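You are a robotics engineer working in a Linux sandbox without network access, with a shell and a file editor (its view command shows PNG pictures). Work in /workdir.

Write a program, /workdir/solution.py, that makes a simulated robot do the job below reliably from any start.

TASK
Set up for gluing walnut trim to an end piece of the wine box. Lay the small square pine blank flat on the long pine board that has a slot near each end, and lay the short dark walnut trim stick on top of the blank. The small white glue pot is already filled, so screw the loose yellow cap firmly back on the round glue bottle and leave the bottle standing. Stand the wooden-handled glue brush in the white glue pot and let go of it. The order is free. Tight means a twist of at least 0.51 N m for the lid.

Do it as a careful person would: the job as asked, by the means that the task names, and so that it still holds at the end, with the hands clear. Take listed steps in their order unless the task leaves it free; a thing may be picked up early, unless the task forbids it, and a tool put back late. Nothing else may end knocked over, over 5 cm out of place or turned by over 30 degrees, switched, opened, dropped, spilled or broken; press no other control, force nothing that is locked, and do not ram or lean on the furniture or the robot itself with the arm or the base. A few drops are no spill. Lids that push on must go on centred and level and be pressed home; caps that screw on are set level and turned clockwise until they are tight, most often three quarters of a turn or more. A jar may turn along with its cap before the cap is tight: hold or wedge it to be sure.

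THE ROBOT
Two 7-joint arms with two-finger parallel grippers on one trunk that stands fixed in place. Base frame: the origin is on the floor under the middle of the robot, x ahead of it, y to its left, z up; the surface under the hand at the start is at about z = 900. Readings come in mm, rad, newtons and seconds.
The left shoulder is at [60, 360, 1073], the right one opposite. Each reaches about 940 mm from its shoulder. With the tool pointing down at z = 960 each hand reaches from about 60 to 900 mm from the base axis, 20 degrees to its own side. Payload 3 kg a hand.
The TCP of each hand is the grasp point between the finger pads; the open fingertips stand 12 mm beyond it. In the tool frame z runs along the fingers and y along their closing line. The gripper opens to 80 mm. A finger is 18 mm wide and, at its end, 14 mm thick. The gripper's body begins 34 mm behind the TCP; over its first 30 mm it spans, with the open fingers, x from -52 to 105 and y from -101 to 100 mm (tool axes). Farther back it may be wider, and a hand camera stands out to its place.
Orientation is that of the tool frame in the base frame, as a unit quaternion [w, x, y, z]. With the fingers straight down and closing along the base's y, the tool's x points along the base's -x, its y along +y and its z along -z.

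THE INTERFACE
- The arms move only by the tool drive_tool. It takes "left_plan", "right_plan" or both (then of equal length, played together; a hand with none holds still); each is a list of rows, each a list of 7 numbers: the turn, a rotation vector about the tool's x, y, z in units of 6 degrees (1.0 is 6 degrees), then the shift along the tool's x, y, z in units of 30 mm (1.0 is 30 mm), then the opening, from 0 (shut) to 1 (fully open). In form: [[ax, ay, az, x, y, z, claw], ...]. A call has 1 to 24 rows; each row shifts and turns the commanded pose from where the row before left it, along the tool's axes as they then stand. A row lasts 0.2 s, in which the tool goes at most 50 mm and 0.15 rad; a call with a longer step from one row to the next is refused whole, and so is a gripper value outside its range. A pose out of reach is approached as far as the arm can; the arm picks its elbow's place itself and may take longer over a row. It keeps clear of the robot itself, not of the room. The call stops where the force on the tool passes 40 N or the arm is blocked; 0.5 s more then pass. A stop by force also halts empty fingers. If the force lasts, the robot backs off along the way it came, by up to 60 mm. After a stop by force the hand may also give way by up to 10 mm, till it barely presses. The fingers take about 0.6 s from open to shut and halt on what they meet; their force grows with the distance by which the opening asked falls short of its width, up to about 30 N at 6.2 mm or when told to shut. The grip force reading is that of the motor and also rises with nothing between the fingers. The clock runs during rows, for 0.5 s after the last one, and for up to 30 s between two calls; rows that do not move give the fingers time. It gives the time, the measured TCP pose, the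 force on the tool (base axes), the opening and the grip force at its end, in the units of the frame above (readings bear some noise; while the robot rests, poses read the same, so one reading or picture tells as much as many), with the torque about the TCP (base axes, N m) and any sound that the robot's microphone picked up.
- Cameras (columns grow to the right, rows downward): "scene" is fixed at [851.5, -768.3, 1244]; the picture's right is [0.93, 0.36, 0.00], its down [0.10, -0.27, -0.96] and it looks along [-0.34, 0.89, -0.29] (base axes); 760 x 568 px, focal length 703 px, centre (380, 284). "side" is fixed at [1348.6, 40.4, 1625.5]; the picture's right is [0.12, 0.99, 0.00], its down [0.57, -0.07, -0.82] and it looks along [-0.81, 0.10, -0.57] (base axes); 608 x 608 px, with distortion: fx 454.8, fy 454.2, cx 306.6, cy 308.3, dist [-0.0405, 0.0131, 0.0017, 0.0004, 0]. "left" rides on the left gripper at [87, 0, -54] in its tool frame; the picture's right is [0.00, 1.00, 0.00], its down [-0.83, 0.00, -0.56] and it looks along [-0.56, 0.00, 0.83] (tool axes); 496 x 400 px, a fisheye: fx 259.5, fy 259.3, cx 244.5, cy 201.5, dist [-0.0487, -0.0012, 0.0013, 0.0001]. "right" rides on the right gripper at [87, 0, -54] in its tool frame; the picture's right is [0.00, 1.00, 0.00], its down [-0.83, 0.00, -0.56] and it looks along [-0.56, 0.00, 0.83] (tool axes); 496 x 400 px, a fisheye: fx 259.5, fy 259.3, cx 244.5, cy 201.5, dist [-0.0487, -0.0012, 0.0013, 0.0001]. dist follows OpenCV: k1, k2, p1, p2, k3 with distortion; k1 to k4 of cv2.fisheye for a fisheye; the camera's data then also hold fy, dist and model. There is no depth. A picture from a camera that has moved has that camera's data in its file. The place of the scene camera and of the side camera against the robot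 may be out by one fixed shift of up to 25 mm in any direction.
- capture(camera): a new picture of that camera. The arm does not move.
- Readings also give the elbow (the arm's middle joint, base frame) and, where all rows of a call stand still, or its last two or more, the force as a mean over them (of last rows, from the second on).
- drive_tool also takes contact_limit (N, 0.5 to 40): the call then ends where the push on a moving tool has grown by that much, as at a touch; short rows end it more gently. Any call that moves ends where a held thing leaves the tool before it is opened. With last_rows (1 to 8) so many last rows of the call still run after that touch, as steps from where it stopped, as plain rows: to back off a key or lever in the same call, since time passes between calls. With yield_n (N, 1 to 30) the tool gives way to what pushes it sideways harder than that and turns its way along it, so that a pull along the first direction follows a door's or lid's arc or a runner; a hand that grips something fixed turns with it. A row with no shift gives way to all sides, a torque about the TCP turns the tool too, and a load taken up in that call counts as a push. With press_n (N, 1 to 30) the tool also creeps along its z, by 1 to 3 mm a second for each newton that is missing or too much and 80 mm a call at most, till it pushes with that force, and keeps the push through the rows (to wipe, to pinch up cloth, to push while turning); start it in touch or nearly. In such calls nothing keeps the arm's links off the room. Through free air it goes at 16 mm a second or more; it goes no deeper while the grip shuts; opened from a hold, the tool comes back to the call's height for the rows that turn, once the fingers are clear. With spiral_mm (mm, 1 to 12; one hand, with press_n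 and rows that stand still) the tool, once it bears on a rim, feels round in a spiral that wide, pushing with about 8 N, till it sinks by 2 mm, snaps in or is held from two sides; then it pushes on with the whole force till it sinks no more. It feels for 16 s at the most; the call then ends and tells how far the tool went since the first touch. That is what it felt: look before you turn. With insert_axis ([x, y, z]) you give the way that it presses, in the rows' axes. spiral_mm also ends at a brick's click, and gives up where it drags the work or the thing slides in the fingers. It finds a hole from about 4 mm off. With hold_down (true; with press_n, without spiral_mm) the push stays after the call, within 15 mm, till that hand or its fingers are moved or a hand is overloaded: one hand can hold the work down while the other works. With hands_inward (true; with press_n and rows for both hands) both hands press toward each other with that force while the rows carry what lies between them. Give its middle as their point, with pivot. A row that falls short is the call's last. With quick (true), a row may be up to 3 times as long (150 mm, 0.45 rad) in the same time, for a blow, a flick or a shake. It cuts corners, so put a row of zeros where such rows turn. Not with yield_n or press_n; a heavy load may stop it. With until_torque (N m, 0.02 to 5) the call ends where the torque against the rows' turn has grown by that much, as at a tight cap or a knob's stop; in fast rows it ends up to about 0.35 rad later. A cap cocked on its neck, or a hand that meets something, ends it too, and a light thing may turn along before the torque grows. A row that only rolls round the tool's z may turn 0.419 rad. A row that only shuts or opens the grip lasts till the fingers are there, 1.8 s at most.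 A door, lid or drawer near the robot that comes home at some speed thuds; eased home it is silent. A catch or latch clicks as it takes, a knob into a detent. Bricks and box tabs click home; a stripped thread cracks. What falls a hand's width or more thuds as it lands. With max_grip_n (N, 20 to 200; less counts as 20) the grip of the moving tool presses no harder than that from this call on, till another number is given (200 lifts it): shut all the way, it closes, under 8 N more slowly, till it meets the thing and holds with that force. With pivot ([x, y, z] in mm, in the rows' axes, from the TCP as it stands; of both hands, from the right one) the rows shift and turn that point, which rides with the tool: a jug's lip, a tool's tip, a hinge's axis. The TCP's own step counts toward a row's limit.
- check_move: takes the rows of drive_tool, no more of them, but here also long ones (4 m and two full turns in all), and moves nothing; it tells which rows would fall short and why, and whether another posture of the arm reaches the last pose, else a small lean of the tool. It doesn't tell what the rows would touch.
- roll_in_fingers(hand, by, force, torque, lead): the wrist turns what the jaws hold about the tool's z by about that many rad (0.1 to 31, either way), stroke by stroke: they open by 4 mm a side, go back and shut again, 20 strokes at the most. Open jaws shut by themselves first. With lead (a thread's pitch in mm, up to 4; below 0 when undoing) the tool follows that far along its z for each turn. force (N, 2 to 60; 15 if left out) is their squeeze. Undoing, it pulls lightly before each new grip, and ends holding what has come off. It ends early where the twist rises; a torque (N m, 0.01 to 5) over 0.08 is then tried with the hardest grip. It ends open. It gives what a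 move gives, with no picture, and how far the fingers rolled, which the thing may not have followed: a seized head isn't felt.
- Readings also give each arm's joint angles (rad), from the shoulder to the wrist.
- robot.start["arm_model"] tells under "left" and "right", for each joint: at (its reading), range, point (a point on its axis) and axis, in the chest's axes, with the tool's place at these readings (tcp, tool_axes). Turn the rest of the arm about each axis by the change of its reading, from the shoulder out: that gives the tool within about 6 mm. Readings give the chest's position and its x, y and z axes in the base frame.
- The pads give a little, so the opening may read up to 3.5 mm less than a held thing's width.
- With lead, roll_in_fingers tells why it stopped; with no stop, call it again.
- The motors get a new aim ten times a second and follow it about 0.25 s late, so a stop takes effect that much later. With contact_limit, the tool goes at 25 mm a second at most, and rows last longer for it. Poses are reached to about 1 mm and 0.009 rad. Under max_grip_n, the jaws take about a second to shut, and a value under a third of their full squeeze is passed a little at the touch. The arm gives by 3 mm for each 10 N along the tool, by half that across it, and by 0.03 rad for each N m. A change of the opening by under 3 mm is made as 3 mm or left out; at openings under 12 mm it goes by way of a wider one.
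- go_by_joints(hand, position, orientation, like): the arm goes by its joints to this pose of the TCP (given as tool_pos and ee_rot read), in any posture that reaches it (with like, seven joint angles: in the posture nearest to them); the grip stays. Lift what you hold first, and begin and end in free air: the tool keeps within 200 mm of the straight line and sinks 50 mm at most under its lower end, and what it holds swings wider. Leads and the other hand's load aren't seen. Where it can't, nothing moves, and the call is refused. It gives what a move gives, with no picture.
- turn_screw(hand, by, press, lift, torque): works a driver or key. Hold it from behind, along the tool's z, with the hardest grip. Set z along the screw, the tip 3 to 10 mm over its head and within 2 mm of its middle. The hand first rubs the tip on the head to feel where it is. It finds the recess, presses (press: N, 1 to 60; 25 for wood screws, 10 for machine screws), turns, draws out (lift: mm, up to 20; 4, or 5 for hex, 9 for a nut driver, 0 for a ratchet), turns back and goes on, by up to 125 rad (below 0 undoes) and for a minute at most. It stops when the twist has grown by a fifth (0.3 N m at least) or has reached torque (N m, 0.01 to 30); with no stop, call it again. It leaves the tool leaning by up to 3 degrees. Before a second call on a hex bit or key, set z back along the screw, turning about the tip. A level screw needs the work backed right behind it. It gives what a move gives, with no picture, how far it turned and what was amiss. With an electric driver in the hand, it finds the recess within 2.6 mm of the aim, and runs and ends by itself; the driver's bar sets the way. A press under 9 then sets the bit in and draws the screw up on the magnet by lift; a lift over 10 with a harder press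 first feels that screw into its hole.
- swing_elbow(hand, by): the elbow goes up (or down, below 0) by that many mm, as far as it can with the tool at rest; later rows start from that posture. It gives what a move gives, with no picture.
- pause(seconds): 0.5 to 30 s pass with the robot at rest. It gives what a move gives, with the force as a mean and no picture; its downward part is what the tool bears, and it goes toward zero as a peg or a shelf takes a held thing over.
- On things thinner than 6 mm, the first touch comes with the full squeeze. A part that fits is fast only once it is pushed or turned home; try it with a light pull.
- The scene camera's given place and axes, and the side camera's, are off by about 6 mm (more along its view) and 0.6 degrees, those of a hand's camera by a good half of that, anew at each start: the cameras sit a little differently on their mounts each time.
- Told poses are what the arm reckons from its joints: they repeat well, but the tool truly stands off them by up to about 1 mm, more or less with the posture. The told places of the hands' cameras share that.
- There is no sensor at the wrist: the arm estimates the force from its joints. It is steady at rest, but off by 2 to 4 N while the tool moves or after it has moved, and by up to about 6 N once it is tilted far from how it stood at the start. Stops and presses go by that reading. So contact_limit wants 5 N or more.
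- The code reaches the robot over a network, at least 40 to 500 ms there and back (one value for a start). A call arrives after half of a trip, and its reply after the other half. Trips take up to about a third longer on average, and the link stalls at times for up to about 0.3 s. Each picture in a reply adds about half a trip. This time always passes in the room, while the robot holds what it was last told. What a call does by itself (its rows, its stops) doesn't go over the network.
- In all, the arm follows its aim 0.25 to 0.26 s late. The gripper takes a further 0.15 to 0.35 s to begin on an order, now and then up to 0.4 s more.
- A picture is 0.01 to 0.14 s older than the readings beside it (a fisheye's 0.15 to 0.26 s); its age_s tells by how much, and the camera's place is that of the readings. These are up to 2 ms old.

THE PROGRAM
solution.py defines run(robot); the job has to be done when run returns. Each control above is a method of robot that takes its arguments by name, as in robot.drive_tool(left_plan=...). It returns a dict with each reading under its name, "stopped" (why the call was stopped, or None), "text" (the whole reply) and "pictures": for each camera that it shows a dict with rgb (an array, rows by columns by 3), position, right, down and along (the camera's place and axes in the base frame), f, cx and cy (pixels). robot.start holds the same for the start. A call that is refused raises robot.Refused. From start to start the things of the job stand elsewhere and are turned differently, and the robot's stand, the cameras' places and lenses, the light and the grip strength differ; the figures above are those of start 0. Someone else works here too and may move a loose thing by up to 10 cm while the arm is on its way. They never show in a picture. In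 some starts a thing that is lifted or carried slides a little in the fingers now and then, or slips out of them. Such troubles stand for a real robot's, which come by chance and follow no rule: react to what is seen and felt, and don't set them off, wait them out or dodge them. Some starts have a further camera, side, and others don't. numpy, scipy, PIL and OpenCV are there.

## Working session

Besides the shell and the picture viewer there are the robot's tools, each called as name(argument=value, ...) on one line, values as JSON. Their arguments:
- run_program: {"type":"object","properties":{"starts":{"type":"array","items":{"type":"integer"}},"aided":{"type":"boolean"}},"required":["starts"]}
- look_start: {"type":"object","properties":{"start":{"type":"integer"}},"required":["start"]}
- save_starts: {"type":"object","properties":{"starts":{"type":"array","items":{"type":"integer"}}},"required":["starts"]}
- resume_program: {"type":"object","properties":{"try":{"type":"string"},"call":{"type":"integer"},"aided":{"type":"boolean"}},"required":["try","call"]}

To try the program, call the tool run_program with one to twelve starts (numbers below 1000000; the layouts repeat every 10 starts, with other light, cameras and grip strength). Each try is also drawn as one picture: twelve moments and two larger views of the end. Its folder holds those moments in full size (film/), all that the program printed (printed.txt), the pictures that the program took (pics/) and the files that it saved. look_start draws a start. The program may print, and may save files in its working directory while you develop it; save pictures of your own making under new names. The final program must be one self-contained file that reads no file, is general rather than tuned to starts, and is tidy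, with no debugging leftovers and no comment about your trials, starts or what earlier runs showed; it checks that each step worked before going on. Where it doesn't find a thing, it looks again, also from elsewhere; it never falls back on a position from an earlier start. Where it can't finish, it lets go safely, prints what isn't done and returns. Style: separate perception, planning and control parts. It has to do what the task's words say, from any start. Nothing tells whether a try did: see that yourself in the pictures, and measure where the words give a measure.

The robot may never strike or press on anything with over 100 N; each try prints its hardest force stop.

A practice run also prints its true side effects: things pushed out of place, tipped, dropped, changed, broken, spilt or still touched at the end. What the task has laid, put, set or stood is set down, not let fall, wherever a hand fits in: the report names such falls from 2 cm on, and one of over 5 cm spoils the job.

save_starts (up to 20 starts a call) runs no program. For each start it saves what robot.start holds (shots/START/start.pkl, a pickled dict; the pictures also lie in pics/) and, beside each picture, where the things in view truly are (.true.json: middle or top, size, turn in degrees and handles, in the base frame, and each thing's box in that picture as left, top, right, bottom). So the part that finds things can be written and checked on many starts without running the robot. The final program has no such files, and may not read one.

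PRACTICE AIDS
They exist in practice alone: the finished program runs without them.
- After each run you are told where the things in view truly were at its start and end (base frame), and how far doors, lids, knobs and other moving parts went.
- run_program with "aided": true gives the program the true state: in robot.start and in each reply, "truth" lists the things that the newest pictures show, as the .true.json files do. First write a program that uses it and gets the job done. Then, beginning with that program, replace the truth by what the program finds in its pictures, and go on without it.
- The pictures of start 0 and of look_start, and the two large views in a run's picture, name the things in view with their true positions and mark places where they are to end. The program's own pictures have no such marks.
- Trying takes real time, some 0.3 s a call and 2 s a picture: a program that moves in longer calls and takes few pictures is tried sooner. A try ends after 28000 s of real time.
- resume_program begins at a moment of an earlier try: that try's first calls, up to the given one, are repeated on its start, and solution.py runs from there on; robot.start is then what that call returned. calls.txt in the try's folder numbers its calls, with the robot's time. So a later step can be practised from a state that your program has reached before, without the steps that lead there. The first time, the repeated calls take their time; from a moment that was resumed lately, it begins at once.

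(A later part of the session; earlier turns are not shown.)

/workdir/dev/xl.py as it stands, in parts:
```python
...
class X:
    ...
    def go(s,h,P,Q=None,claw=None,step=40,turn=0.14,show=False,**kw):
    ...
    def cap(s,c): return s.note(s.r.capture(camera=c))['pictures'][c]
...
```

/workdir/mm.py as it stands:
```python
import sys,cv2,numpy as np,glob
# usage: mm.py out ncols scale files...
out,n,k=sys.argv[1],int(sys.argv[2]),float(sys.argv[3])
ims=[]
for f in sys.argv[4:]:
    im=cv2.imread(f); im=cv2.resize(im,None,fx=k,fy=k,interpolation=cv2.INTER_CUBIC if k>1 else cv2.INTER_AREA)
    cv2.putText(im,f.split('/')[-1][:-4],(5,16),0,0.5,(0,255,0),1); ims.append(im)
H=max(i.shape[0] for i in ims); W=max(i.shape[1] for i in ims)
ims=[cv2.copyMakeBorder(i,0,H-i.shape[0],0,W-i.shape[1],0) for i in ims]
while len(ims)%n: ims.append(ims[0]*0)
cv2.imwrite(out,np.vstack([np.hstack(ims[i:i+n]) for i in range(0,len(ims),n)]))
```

```bash
cd /workdir; for r in runs/008*; do cat $r/printed.txt | cut -c1-180 | sed -n '4,44p'; echo; done
```

```text
go right t=9.3 p=[516.9 107.5 974.3] err=[ 0.9 -0.3 -0.7] F=[-0.1, -1.3, -2.0] w=80.1 
grip right t=11.4 p=[516.8 107.5 974.3] err=[-0.1  0.   0. ] F=[0.2, -1.2, -1.9] w=56.4 
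29.9
go left t=14.8 p=[650.2 238.8 960.4] err=[0.2 0.8 0.4] F=[-1.0, 0.3, -1.5] w=63.9 
     [([650.0, 238.0, 910.0], -90.0, 0), ([518.0, 108.0, 984.0], -6.0, 0)]
go left t=16.8 p=[649.2 237.2 916.7] err=[-0.8 -0.8 -0.3] F=[-0.4, -0.7, -0.8] w=63.9 
grip left t=18.9 p=[649.2 237.2 916.6] err=[ 0.   0.  -0.1] F=[-0.1, -0.6, -0.9] w=39.0 
     [([650.0, 237.0, 910.0], -90.0, 0), ([518.0, 108.0, 984.0], -6.0, 0)]
30.1
go left t=21.5 p=[ 649.7  238.7 1109.7] err=[-0.3  0.7 -0.3] F=[-1.1, 0.1, 0.0] w=39.0 
go left t=27.2 p=[ 518.5  108.  1100.1] err=[0.5 0.  0.1] F=[-0.5, 0.5, -0.6] w=39.0 
     [([519.0, 109.0, 1093.0], 10.0, 0), ([518.0, 107.0, 984.0], -6.0, 0)]
     Mz [-0.06, -0.08, -0.08, -0.06] [0.06, 0.08, 0.07, 0.05] [-0.82, 0.27, -0.59] [0.41, -1.03, -2.06] q7 1.655
go left t=37.9 p=[ 518.   107.4 1071.4] err=[ 0.  -0.6  0.4] F=[1.1, -2.8, -1.4] w=39.0 
     [([518.0, 108.0, 1065.0], 10.0, 0), ([518.0, 108.0, 984.0], -6.0, 0)]
turn left t=41.7 p=[ 517.8  107.3 1070.9] err=[-0.2 -0.1 -0.5] F=[0.7, -2.5, 7.5] w=39.0 
     [([518.0, 108.0, 1064.0], -26.0, 0), ([518.0, 108.0, 984.0], -6.0, 0)]
turn left t=44.1 p=[ 517.9  106.9 1070.5] err=[ 0.1 -0.4 -0.4] F=[-3.4, 1.7, 10.0] w=39.0 
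     [([519.0, 108.0, 1064.0], -61.0, 0), ([518.0, 107.0, 984.0], -6.0, 0)]
turn left t=46.6 p=[ 518.   107.3 1070.2] err=[ 0.1  0.4 -0.3] F=[-0.4, 0.7, 5.6] w=39.0 
     [([519.0, 108.0, 1063.0], -97.0, 0), ([518.0, 107.0, 984.0], -6.0, 0)]
turn left t=49.2 p=[ 517.9  107.7 1069.6] err=[-0.1  0.4 -0.6] F=[-2.7, 1.5, 5.6] w=39.0 
     [([518.0, 107.0, 1063.0], -134.0, 0), ([518.0, 107.0, 984.0], -6.0, 0)]
turn left t=51.6 p=[ 518.4  107.8 1069.3] err=[ 0.5  0.1 -0.3] F=[-1.2, 1.5, 4.9] w=39.0 
     [([518.0, 107.0, 1062.0], -170.0, 0), ([518.0, 107.0, 984.0], -6.0, 0)]
     Mz [0.03, 0.03, 0.03, 0.05] [0.35, 0.35, 0.35, 0.37] [-1.29, 1.37, 6.41] [1.3, -3.15, -2.34] q7 -1.075
turn left t=60.1 p=[ 518.5  107.4 1069.3] err=[ 0.3 -0.3  0.1] F=[-1.1, 2.2, 9.2] w=39.0 
     [([518.0, 107.0, 1062.0], 178.0, 0), ([518.0, 107.0, 984.0], -6.0, 0)]
     Mz [0.08, 0.07, 0.07, 0.06] [0.36, 0.37, 0.39, 0.38] [-0.7, 2.75, 9.39] [1.96, -3.5, -2.4] q7 -1.272
turn left t=68.6 p=[ 518.2  107.2 1069.2] err=[-0.1 -0.1 -0.1] F=[-1.6, 0.1, 8.2] w=39.0 
     [([518.0, 107.0, 1062.0], 166.0, 0), ([518.0, 107.0, 984.0], -6.0, 0)]
     Mz [0.08, 0.1, -0.1, -0.02] [0.49, 0.26, 0.29, 0.34] [-1.48, 2.73, 9.81] [0.83, -4.27, -1.99] q7 -1.475
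turn left t=77.3 p=[ 518.6  107.2 1069. ] err=[ 0.4  0.1 -0.1] F=[-2.5, 0.7, 7.0] w=39.0 
     [([518.0, 107.0, 1062.0], 154.0, 0), ([518.0, 107.0, 984.0], -7.0, 0)]
     Mz [0.08, -0.03, -0.12, 0.14] [0.24, 0.14, 0.22, 0.3] [-2.03, 1.57, 8.03] [1.67, -2.68, -1.66] q7 -1.67
turn left t=85.7 p=[ 518.2  107.3 1069. ] err=[-0.5  0.   0. ] F=[0.8, 1.0, 7.0] w=39.0 
     [([518.0, 107.0, 1062.0], 143.0, 0), ([518.0, 107.0, 984.0], -8.0, 0)]
     Mz [0.04, 0.02, -0.01, 0.02] [-0.02, 0.21, 0.27, 0.21] [-0.04, 0.49, 8.02] [0.5, -2.49, -1.61] q7 -1.869
turn left t=94.3 p=[ 518.7  107.2 1068.8] err=[ 0.4 -0.2 -0.2] F=[-1.4, 1.2, 8.6] w=39.0 
     [([518.0, 107.0, 1062.0], 130.0, 0), ([518.0, 107.0, 984.0], -8.0, 0)]
     Mz [0.03, -0.05, 0.08, 0.02] [0.13, 0.03, 0.09, 0.02] [0.49, 0.4, 8.53] [-0.09, -0.75, -0.6] q7 -2.077

go right t=7.6 p=[516.4 106.7 974.8] err=[ 0.4 -1.1 -0.2] F=[0.5, 0.1, -2.4] w=80.1 
grip right t=9.4 p=[516.4 106.9 975. ] err=[0.  0.2 0.2] F=[0.6, 0.3, -2.7] w=56.3 
30.4
go left t=12.0 p=[650.1 238.5 960.4] err=[0.1 0.5 0.4] F=[-1.7, -0.5, 1.7] w=64.0 
     [([650.0, 238.0, 910.0], -90.0, 0), ([518.0, 107.0, 984.0], -6.0, 0)]
go left t=13.2 p=[649.9 237.5 917.1] err=[-0.1 -0.5  0.1] F=[0.4, 0.9, 1.0] w=64.0 
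grip left t=14.9 p=[649.8 237.6 916.9] err=[-0.1  0.1 -0.2] F=[-0.4, 0.5, 0.2] w=38.8 
     [([650.0, 238.0, 910.0], -90.0, 0), ([518.0, 106.0, 984.0], -6.0, 0)]
30.6
go left t=16.7 p=[ 648.9  238.3 1109.3] err=[-1.1  0.3 -0.7] F=[-0.4, 0.4, -1.1] w=38.8 
go left t=22.0 p=[ 522.5  105.9 1099.9] err=[ 0.5 -0.1 -0.1] F=[0.6, 0.9, 0.0] w=38.8 
     [([523.0, 106.0, 1093.0], 10.0, 0), ([518.0, 107.0, 984.0], -6.0, 0)]
     Mz [-0.12, -0.12, -0.12, -0.12] [-0.11, -0.11, -0.11, -0.11] [0.82, 0.78, -0.22] [1.38, -0.07, -1.72] q7 1.651
go left t=29.5 p=[ 522.1  106.2 1084.7] err=[ 0.1  0.2 13.7] F=[1.0, -1.2, 1.4] w=38.8 stopped in row 11 (left hand): the force on the tool changed by as much as was asked; the 
     [([522.0, 106.0, 1078.0], 10.0, 0), ([518.0, 107.0, 984.0], -6.0, 0)]
turn left t=31.4 p=[ 522.1  105.2 1084.6] err=[ 0.  -1.  -0.1] F=[-1.1, -1.2, 9.8] w=38.8 
     [([522.0, 106.0, 1078.0], -26.0, 0), ([518.0, 107.0, 984.0], -6.0, 0)]
turn left t=33.0 p=[ 522.4  105.4 1084.6] err=[0.3 0.2 0. ] F=[0.2, -1.8, 9.9] w=38.8 
     [([523.0, 106.0, 1078.0], -62.0, 0), ([518.0, 107.0, 984.0], -6.0, 0)]
turn left t=34.6 p=[ 522.   105.2 1084.6] err=[-0.4 -0.2  0. ] F=[-0.5, -0.5, 11.2] w=38.8 
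     [([522.0, 105.0, 1078.0], -98.0, 0), ([518.0, 107.0, 984.0], -6.0, 0)]
turn left t=36.3 p=[ 522.2  105.2 1084.7] err=[0.2 0.  0.1] F=[-0.8, -0.5, 7.7] w=38.8 
     [([522.0, 105.0, 1078.0], -134.0, 0), ([518.0, 107.0, 984.0], -6.0, 0)]
turn left t=37.9 p=[ 522.1  105.  1084.7] err=[-0.1 -0.2  0. ] F=[1.5, -3.0, 9.7] w=38.8 
     [([522.0, 105.0, 1078.0], -170.0, 0), ([518.0, 107.0, 984.0], -6.0, 0)]
     Mz [0.07, 0.07, 0.07, 0.06] [-0.01, -0.04, -0.02, -0.01] [1.25, -2.55, 9.13] [1.59, 0.2, -1.73] q7 -1.079
turn left t=43.9 p=[ 522.2  104.8 1084.6] err=[ 0.1 -0.4 -0.1] F=[0.1, -1.6, 10.1] w=38.8 
     [([522.0, 105.0, 1078.0], 178.0, 0), ([518.0, 107.0, 984.0], -6.0, 0)]
     Mz [-0.02, -0.02, -0.03, -0.04] [-0.05, -0.05, -0.03, -0.04] [0.48, -1.38, 9.98] [2.13, 0.28, -1.8] q7 -1.272
turn left t=50.0 p=[ 522.3  105.  1084.6] err=[0. 0. 0.] F=[-0.1, -1.9, 8.7] w=38.8 
     [([522.0, 105.0, 1078.0], 166.0, 0), ([518.0, 107.0, 984.0], -6.0, 0)]
     Mz [0.01, 0.01, 0.0, 0.01] [-0.06, -0.06, -0.04, -0.07] [-0.17, -1.21, 9.26] [1.58, 0.38, -1.83] q7 -1.466
turn left t=56.0 p=[ 522.   105.  1084.7] err=[-0.5 -0.3  0.1] F=[-0.1, -2.3, 6.4] w=38.8 
     [([522.0, 105.0, 1078.0], 154.0, 0), ([518.0, 107.0, 984.0], -6.0, 0)]
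     Mz [0.12, 0.12, 0.11, 0.11] [-0.16, -0.14, -0.14, -0.14] [-0.44, -1.8, 6.66] [1.25, 1.65, -1.35] q7 -1.672
turn left t=62.1 p=[ 521.8  104.8 1084.7] err=[-0.1 -0.4  0. ] F=[0.6, -1.3, 7.3] w=38.8 
     [([522.0, 105.0, 1078.0], 142.0, 0), ([518.0, 107.0, 984.0], -6.0, 0)]
     Mz [-0.12, -0.12, -0.12, -0.12] [-0.15, -0.14, -0.14, -0.15] [-0.51, -1.06, 7.68] [1.29, 1.06, -1.45] q7 -1.874
turn left t=68.2 p=[ 521.9  104.7 1084.7] err=[-0.1 -0.3  0. ] F=[0.9, -2.4, 8.0] w=38.8 
     [([522.0, 105.0, 1078.0], 130.0, 0), ([518.0, 107.0, 984.0], -6.0, 0)]
     Mz [0.0, -0.01, -0.02, -0.02] [-0.15, -0.17, -0.16, -0.15] [1.34, -1.95, 7.76] [1.32, 1.35, -1.28] q7 -2.079
```

```bash
cd /workdir/dev
cat > p0_base.py <<'E'
"""Sets up for gluing: blank on the board, trim on the blank, cap on the bottle, brush in the pot.

The file has four parts: perception (pictures to places), planning (places to motions),
control (motions to robot calls) and the job (the steps, their checks and retries).
Lengths are in mm, angles in degrees unless they are joint angles.
"""
import itertools
from dataclasses import dataclass, field, replace

import cv2
import numpy as np
from scipy import ndimage, optimize
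from scipy.spatial.transform import Rotation

HANDS = ("left", "right")
UP = np.array([0.0, 0.0, 1.0])
BENCH = 900.0


class Trouble(Exception):
    """A step went otherwise than planned."""


def other(hand):
    return HANDS[1 - HANDS.index(hand)]


def unit(vector):
    return np.asarray(vector, float) / np.linalg.norm(vector)


def heading(degrees):
    return np.array([np.cos(np.radians(degrees)), np.sin(np.radians(degrees)), 0.0])


def bearing(vector):
    return float(np.degrees(np.arctan2(vector[1], vector[0])))


def wrap(degrees, period=360.0):
    return (degrees + period / 2) % period - period / 2


def turn(axis, degrees):
    return Rotation.from_rotvec(unit(axis) * np.radians(degrees)).as_matrix()


def at_height(point, z):
    return np.array([point[0], point[1], z], float)


@dataclass(frozen=True)
class Pose:
    """A place and an orientation, whose axes are the columns of R."""
    p: np.ndarray
    R: np.ndarray

    @staticmethod
    def facing(point, z, x):
        z = unit(z)
        x = unit(x - z * (x @ z))
        return Pose(np.asarray(point, float), np.column_stack([x, np.cross(z, x), z]))

    @staticmethod
    def down(point, yaw, lean=0.0):
        """Fingers down, the camera looking towards `yaw`; `lean` swings the fingers to the camera's side."""
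        return Pose(np.asarray(point, float), Pose.facing(point, -UP, -heading(yaw)).R @ turn([0, 1, 0], lean))

    def __matmul__(self, inner):
        return Pose(self.p + self.R @ inner.p, self.R @ inner.R)

    def inverse(self):
        return Pose(-self.R.T @ self.p, self.R.T)

    def carry(self, points):
        return np.asarray(points, float) @ self.R.T + self.p

    def local(self, points):
        return (np.asarray(points, float) - self.p) @ self.R

    def shifted(self, by):
        return Pose(self.p + by, self.R)

    def raised(self, by):
        return self.shifted(UP * by)

    def backed(self, by):
        return self.shifted(-self.R[:, 2] * by)

    def swung(self, axis, degrees, about=None):
        about = self.p if about is None else about
        rotation = turn(axis, degrees)
        return Pose(about + rotation @ (self.p - about), rotation @ self.R)

    def gap(self, to):
        """The distance and the angle to another pose."""
        cosine = (np.trace(self.R.T @ to.R) - 1) / 2
        return float(np.linalg.norm(to.p - self.p)), float(np.degrees(np.arccos(np.clip(cosine, -1, 1))))

    def line_to(self, to, step, angle_step):
        """Evenly spaced poses from just after this one up to the other."""
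        distance, angle = self.gap(to)
        count = max(1, int(np.ceil(max(distance / step, angle / angle_step))))
        shares = np.arange(1, count + 1) / count
        whole = Rotation.from_matrix(self.R.T @ to.R).as_rotvec()
        turns = Rotation.from_rotvec(shares[:, None] * whole).as_matrix()
        return [Pose(self.p + share * (to.p - self.p), self.R @ part) for share, part in zip(shares, turns)]


E
cat > s1.py <<'E'
def run(robot):
    x=X(robot); data=[]
    def goto(h,pose):
        rep=x.go(h,pose.p,pose.R,step=48,turn=0.145)
    def shot(h):
        p=x.cap(h); data.append((h,p,{k:v for k,v in x.last.items() if k not in('pictures','text')}))
    for h in HANDS:
        p,R=x.pose(h); x.go(h,at_height(p,1300),R)
    def view(h,az,r,z,look,flip):
        s=np.array([60,360 if h=='left' else -360,0.]); az=az if h=='left' else -az
        pose=Pose.down(np.zeros(3),az+180*flip,34+look if flip else 34-look)
        return pose.shifted(s+heading(az)*r+UP*z-pose.R@[87,0,-54])
    goto('right',view('right',45,330,1340,15,0))
    for h,ring1,ring2 in(('left',(105,75,45,15,-15,-45),(-35,-15,5,25,45,65,85)),('right',(45,15,-15,-45),(-35,-15,5,25,45))):
        for az in ring1:
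            goto(h,view(h,az,330,1340,15,0)); shot(h)
        mid=view(h,-10,480,1340,15,0); goto(h,mid); shot(h)
        goto(h,mid.swung(UP,-90)); shot(h)
        for az in ring2:
            goto(h,view(h,az,620,1340,0,1)); shot(h)
        print(x.last[h+'_joint angles'])
        goto(h,view(h,45,480,1340,15,0).swung(UP,-90)); goto(h,view(h,45,330,1340,15,0))
    pickle.dump((robot.start,data,x.truth),open('survey.pkl','wb'))
E
cat p0_base.py xl.py s1.py > ../solution.py
```

```text
(no output)
```

run_program(starts=[1,2], aided=true)

```text
start 1: the program ran to its end; ended at 89 s after 59 calls; force stops 0; side effects: none; picture: runs/009_start1/film.png
truly, at the start (base frame, mm): square pine blank middle [281.0, -214.0, 909.0], turned -7.0 degrees; pine board face top [480.0, -312.0, 918.0], turned -90.0 degrees; short walnut trim middle [403.0, -412.0, 905.0], turned 87.0 degrees; round glue bottle middle [449.0, 71.0, 984.0], turned -163.0 degrees; glue brush middle [346.0, 291.0, 905.0], turned 89.0 degrees; glue pot top [778.0, 21.0, 904.0], turned -145.0 degrees; black stand middle [2870.0, -2191.0, 457.0], turned -90.0 degrees; sanding disc middle [703.0, 190.0, 1025.0], turned to 0.0 degrees (shut 0.0, open 360.0); sanding block middle [560.0, 143.0, 915.0], turned 0.0 degrees; sander switch middle [775.0, 107.0, 988.0], turned to -22.0 degrees (shut -22.0, open 22.0); sliding box lid middle [745.0, -363.0, 1000.0], slid to 0.0 (shut 0.0, open 330.0); slotted pine board middle [480.0, -312.0, 909.0], turned -90.0 degrees; pine wine box middle [745.0, -350.0, 956.0], turned -90.0 degrees; lid middle [400.0, -22.0, 910.0], turned -90.0 degrees; glue pot middle [778.0, 21.0, 920.0], turned -145.0 degrees; beech joining wafer middle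 [555.0, -536.0, 906.0], turned -92.0 degrees
truly, at the end (base frame, mm): square pine blank middle [281.0, -214.0, 909.0], turned -7.0 degrees; pine board face top [480.0, -312.0, 918.0], turned -90.0 degrees; short walnut trim middle [403.0, -412.0, 905.0], turned 87.0 degrees; round glue bottle middle [449.0, 71.0, 984.0], turned -163.0 degrees; glue brush middle [346.0, 291.0, 905.0], turned 89.0 degrees; glue pot top [778.0, 21.0, 904.0], turned -145.0 degrees; beech joining wafer middle [527.0, -598.0, 906.0], turned -94.0 degrees; beech joining wafer middle [527.0, -536.0, 906.0], turned -87.0 degrees; beech joining wafer middle [555.0, -598.0, 906.0], turned -85.0 degrees; shallow steel tray middle [555.0, -567.0, 907.0], turned -90.0 degrees; beech joining wafer middle [555.0, -536.0, 906.0], turned -92.0 degrees; beech joining wafer middle [583.0, -598.0, 906.0], turned -93.0 degrees; beech joining wafer middle [583.0, -536.0, 906.0], turned -86.0 degrees
truly, parts that move: sanding disc turns from 0 (shut) to 360 (open) degrees: 0 at the start, 0 to 0 on the way, 0 at the end; sander switch turns from -22 (shut) to 22 (open) degrees: -22 at the start, -22 to -22 on the way, -22 at the end; sliding box lid slides from 0 (shut) to 330 (open) mm: 0 at the start, 0 to 0 on the way, 0 at the end
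p=[ 441.6  463.  1261.2] err=[0.4 0.8 0.6] F=[0.7, -0.2, 0.6] w=80.0 
go left t=20.5 p=[ 442.8  258.2 1260. ] err=[ 1.6  0.4 -0.6] F=[0.2, 0.8, 1.8] w=80.0 
go left t=23.0 p=[ 338.9   80.9 1260.7] err=[-0.2 -0.   0.1] F=[0.4, -0.5, 0.4] w=80.0 
go left t=25.6 p=[ 596.7  266.1 1259.2] err=[ 0.3  0.7 -1.4] F=[1.7, -1.1, 0.6] w=80.0 
go left t=29.9 p=[ 596.7  264.2 1259.7] err=[ 0.3 -1.2 -0.9] F=[-0.1, 0.5, 1.0] w=80.0 
go left t=34.0 p=[ 532.7   28.4 1245.7] err=[-0.8 -0.  -0.9] F=[-0.6, -0.8, 1.7] w=80.0 
go left t=36.2 p=[ 618.5  210.4 1246.2] err=[ 0.1  0.  -0.4] F=[-0.7, -1.5, 1.1] w=80.0 
go left t=38.5 p=[ 635.8  410.8 1247.7] err=[-0.1  0.4  1.1] F=[1.7, -2.6, 1.7] w=80.0 
go left t=40.8 p=[ 584.4  604.3 1245.5] err=[ 0.5 -0.  -1.1] F=[-0.5, -1.8, 0.8] w=80.0 
go left t=43.1 p=[ 467.9  768.2 1246.9] err=[-0.9 -0.6  0.3] F=[-0.7, -2.4, 0.1] w=80.0 
go left t=46.1 p=[ 306.1  884.2 1247.8] err=[1.8 0.3 1.2] F=[-0.3, -2.6, 0.2] w=80.0 
go left t=48.5 p=[ 110.   935.9 1245.8] err=[-0.4  0.  -0.8] F=[0.1, -2.2, -0.8] w=80.0 
[-0.195, -0.63, -1.042, 2.072, -0.822, 0.906, -2.609]
go left t=52.5 p=[ 442.7  746.4 1260.4] err=[-2.4  1.3 -0.2] F=[-1.1, -2.0, -0.4] w=80.0 
go left t=56.3 p=[ 342.2  637.7 1260.5] err=[ 3.1 -1.4 -0.1] F=[-0.1, 0.1, 2.0] w=80.0 
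go right t=57.3 p=[ 339.2 -638.9 1260.5] err=[ 0.1  0.2 -0.1] F=[0.5, -0.4, 0.3] w=80.0 
go right t=60.4 p=[ 440.3 -463.8 1261.4] err=[-0.9 -1.6  0.8] F=[0.1, 0.2, 0.4] w=80.0 
go right t=63.4 p=[ 442.1 -256.8 1260.2] err=[ 0.9  1.  -0.4] F=[-1.2, 1.0, 1.1] w=80.0 
go right t=65.7 p=[ 338.5  -81.2 1260.1] err=[-0.6 -0.3 -0.5] F=[-0.5, -1.0, 0.6] w=80.0 
go right t=68.4 p=[ 596.1 -267.2 1259.2] err=[-0.3 -1.8 -1.4] F=[-2.1, 0.8, 1.6] w=80.0 
go right t=71.9 p=[ 596.5 -265.2 1260.7] err=[0.1 0.2 0.1] F=[-0.7, -0.4, -0.7] w=80.0 
go right t=75.5 p=[ 544.7  -72.4 1248.9] err=[ 11.2 -44.    2.3] F=[-0.3, -0.6, -1.4] w=80.0 
go right t=76.9 p=[ 546.1  -74.4 1248.9] err=[-72.3 136.    2.3] F=[1.4, 0.6, -0.7] w=80.0 
go right t=78.4 p=[ 547.4  -79.8 1248.2] err=[-88.5 330.6   1.6] F=[0.5, -0.7, -1.0] w=80.0 
go right t=79.9 p=[ 548.9  -92.4 1246.5] err=[-35.  511.9  -0.1] F=[0.1, -0.9, 0.1] w=80.0 
go right t=81.3 p=[ 545.7 -114.7 1245.1] err=[ 76.9 654.1  -1.5] F=[0.2, -0.9, -0.9] w=80.0 
[-1.382, -1.365, 0.894, 2.059, 1.538, 1.785, 2.066]
go right t=85.4 p=[ 440.1 -743.7 1262.8] err=[-5.   1.4  2.2] F=[0.7, 0.3, 0.2] w=80.0 
go right t=88.7 p=[ 340.3 -639.2 1259. ] err=[ 1.2 -0.1 -1.6] F=[-0.6, -0.2, -0.1] w=80.0

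start 2: the program ran to its end; ended at 90 s after 59 calls; force stops 0; side effects: none; picture: runs/009_start2/film.png
truly, at the start (base frame, mm): square pine blank middle [314.0, 429.0, 909.0], turned 45.0 degrees; pine board face top [501.0, 622.0, 918.0], turned 155.0 degrees; short walnut trim middle [437.0, 334.0, 905.0], turned -59.0 degrees; round glue bottle middle [124.0, 584.0, 984.0], turned -134.0 degrees; glue brush middle [86.0, 817.0, 905.0], turned 113.0 degrees; glue pot top [362.0, 895.0, 904.0], turned 124.0 degrees; slotted pine board middle [501.0, 622.0, 909.0], turned 155.0 degrees
truly, at the end (base frame, mm): square pine blank middle [314.0, 429.0, 909.0], turned 45.0 degrees; pine board face top [501.0, 622.0, 918.0], turned 155.0 degrees; short walnut trim middle [437.0, 334.0, 905.0], turned -59.0 degrees; round glue bottle middle [124.0, 584.0, 984.0], turned -134.0 degrees; glue brush middle [86.0, 817.0, 905.0], turned 113.0 degrees; glue pot top [362.0, 895.0, 904.0], turned 124.0 degrees; lid middle [228.0, 692.0, 910.0], turned -45.0 degrees; slotted pine board middle [501.0, 622.0, 909.0], turned 155.0 degrees; glue pot middle [362.0, 895.0, 920.0], turned 124.0 degrees; tape measure middle [502.0, 884.0, 933.0], turned 25.0 degrees
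truly, parts that move: sanding disc turns from 0 (shut) to 360 (open) degrees: 0 at the start, 0 to 0 on the way, 0 at the end; sliding box lid slides from 0 (shut) to 330 (open) mm: 0 at the start, 0 to 0 on the way, 0 at the end; sander switch turns from -22 (shut) to 22 (open) degrees: -22 at the start, -22 to -22 on the way, -22 at the end
.1 p=[ 440.9  462.9 1261.7] err=[-0.3  0.7  1.1] F=[-0.1, 1.0, 2.8] w=79.9 
go left t=19.5 p=[ 441.5  257.4 1261.8] err=[ 0.3 -0.4  1.2] F=[0.4, 1.4, 2.0] w=79.9 
go left t=21.9 p=[ 339.    81.3 1260.8] err=[-0.1  0.4  0.2] F=[0.2, 0.9, 1.9] w=79.9 
go left t=24.7 p=[ 596.3  266.2 1258.3] err=[-0.1  0.8 -2.3] F=[1.0, 0.9, 2.5] w=79.9 
go left t=28.2 p=[ 596.7  265.2 1260.6] err=[ 0.3 -0.2 -0. ] F=[1.4, 1.8, -0.4] w=79.9 
go left t=32.5 p=[ 534.4   27.7 1247.2] err=[ 0.9 -0.7  0.6] F=[0.6, 0.0, 1.7] w=79.9 
go left t=34.9 p=[ 617.7  211.8 1246.7] err=[-0.7  1.4  0.1] F=[1.0, -2.5, 0.1] w=79.9 
go left t=37.4 p=[ 635.5  409.8 1246.2] err=[-0.4 -0.6 -0.4] F=[0.3, -2.0, 0.3] w=79.9 
go left t=39.8 p=[ 584.   603.9 1247.9] err=[ 0.1 -0.4  1.3] F=[0.6, -2.4, -0.7] w=79.9 
go left t=42.2 p=[ 469.3  769.1 1246.9] err=[0.5 0.3 0.3] F=[1.3, -2.4, -0.4] w=79.9 
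go left t=44.8 p=[ 303.8  883.7 1246.1] err=[-0.5 -0.2 -0.5] F=[0.3, -1.5, -1.4] w=79.9 
go left t=47.1 p=[ 111.2  935.3 1247.5] err=[ 0.8 -0.6  0.9] F=[2.0, -0.6, -1.1] w=79.9 
[-0.459, -0.443, -0.885, 2.096, -0.56, 0.784, -2.768]
go left t=51.2 p=[ 443.5  746.8 1259.8] err=[-1.6  1.7 -0.8] F=[0.1, 0.1, 1.2] w=79.9 
go left t=54.3 p=[ 339.5  638.9 1261. ] err=[ 0.4 -0.2  0.4] F=[0.2, 1.5, 2.6] w=79.9 
go right t=55.3 p=[ 339.6 -639.5 1260.3] err=[ 0.5 -0.4 -0.3] F=[-0.7, 2.6, -0.6] w=79.9 
go right t=57.7 p=[ 440.3 -461.9 1261.2] err=[-0.9  0.3  0.6] F=[-0.7, 1.1, -2.3] w=79.9 
go right t=60.2 p=[ 442.9 -258.  1260.8] err=[ 1.7 -0.2  0.2] F=[-0.5, 1.6, -1.7] w=79.9 
go right t=62.6 p=[ 338.2  -81.5 1261. ] err=[-0.9 -0.6  0.4] F=[-1.3, 1.5, -1.2] w=79.9 
go right t=66.1 p=[ 596.5 -265.1 1260.1] err=[ 0.1  0.3 -0.5] F=[0.1, 1.5, -2.6] w=79.9 
go right t=70.4 p=[ 597.2 -264.8 1259.7] err=[ 0.8  0.6 -0.9] F=[-1.0, 2.2, -0.2] w=79.9 
go right t=74.5 p=[ 545.2  -71.9 1248.1] err=[ 11.7 -43.5   1.5] F=[-0.7, 2.8, 0.2] w=79.9 
go right t=76.1 p=[ 546.   -73.6 1247.5] err=[-72.4 136.8   0.9] F=[-2.0, 1.9, -1.2] w=79.9 
go right t=77.7 p=[ 547.5  -79.6 1245.9] err=[-88.4 330.8  -0.7] F=[0.1, 3.1, -0.9] w=79.9 
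go right t=79.3 p=[ 548.9  -93.6 1245.1] err=[-35.  510.7  -1.5] F=[0.0, 2.1, -1.2] w=79.9 
go right t=81.0 p=[ 546.4 -114.8 1243. ] err=[ 77.6 654.   -3.6] F=[-1.2, 1.3, -2.8] w=79.9 
[-1.388, -1.374, 0.894, 2.059, 1.539, 1.791, 2.07]
go right t=86.0 p=[ 444.3 -744.4 1262.2] err=[-0.8  0.7  1.6] F=[-0.9, 3.4, 0.2] w=79.9 
go right t=89.8 p=[ 338.8 -641.  1259.6] err=[-0.3 -1.9 -1. ] F=[-0.5, 0.2, -1.5] w=79.9
```

```bash
cd /workdir; ls runs/009*/; cat runs/009_start1/printed.txt | cut -c1-100 | awk '{print $2,$3,$0}' | grep -o "err=.*F\|stop.*\|^\S* \S* \[.*" | tr '\n' ' '; python3 mm.py /tmp/a.png 6 0.6 $(ls runs/009_start1/pics/*left.png | tail -n +2) $(ls runs/009_start1/pics/*right.png | tail -n +2 | head -9)
```

```text
runs/009_start1/:
calls.txt
film
film.png
pics
printed.txt
solution.py
survey.pkl

runs/009_start2/:
calls.txt
film
film.png
pics
printed.txt
solution.py
survey.pkl
err=[-0.4  0.1 -0.3] F err=[0.  0.1 0.2] F err=[-0.2  0.3  0.3] F err=[1.1 0.1 1.8] F err=[-1.2 -0.2 -1. ] F err=[-0.6 -1.3  0.9] F err=[0.4 0.8 0.6] F err=[ 1.6  0.4 -0.6] F err=[-0.2 -0.   0.1] F err=[ 0.3  0.7 -1.4] F err=[ 0.3 -1.2 -0.9] F err=[-0.8 -0.  -0.9] F err=[ 0.1  0.  -0.4] F err=[-0.1  0.4  1.1] F err=[ 0.5 -0.  -1.1] F err=[-0.9 -0.6  0.3] F err=[1.8 0.3 1.2] F err=[-0.4  0.  -0.8] F -0.63, -1.042, [-0.195, -0.63, -1.042, 2.072, -0.822, 0.906, -2.609] err=[-2.4  1.3 -0.2] F err=[ 3.1 -1.4 -0.1] F err=[ 0.1  0.2 -0.1] F err=[-0.9 -1.6  0.8] F err=[ 0.9  1.  -0.4] F err=[-0.6 -0.3 -0.5] F err=[-0.3 -1.8 -1.4] F err=[0.1 0.2 0.1] F err=[ 11.2 -44.    2.3] F err=[-72.3 136.    2.3] F err=[-88.5 330.6   1.6] F err=[-35.  511.9  -0.1] F err=[ 76.9 654.1  -1.5] F -1.365, 0.894, [-1.382, -1.365, 0.894, 2.059, 1.538, 1.785, 2.066] err=[-5.   1.4  2.2] F err=[ 1.2 -0.1 -1.6] F 
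```

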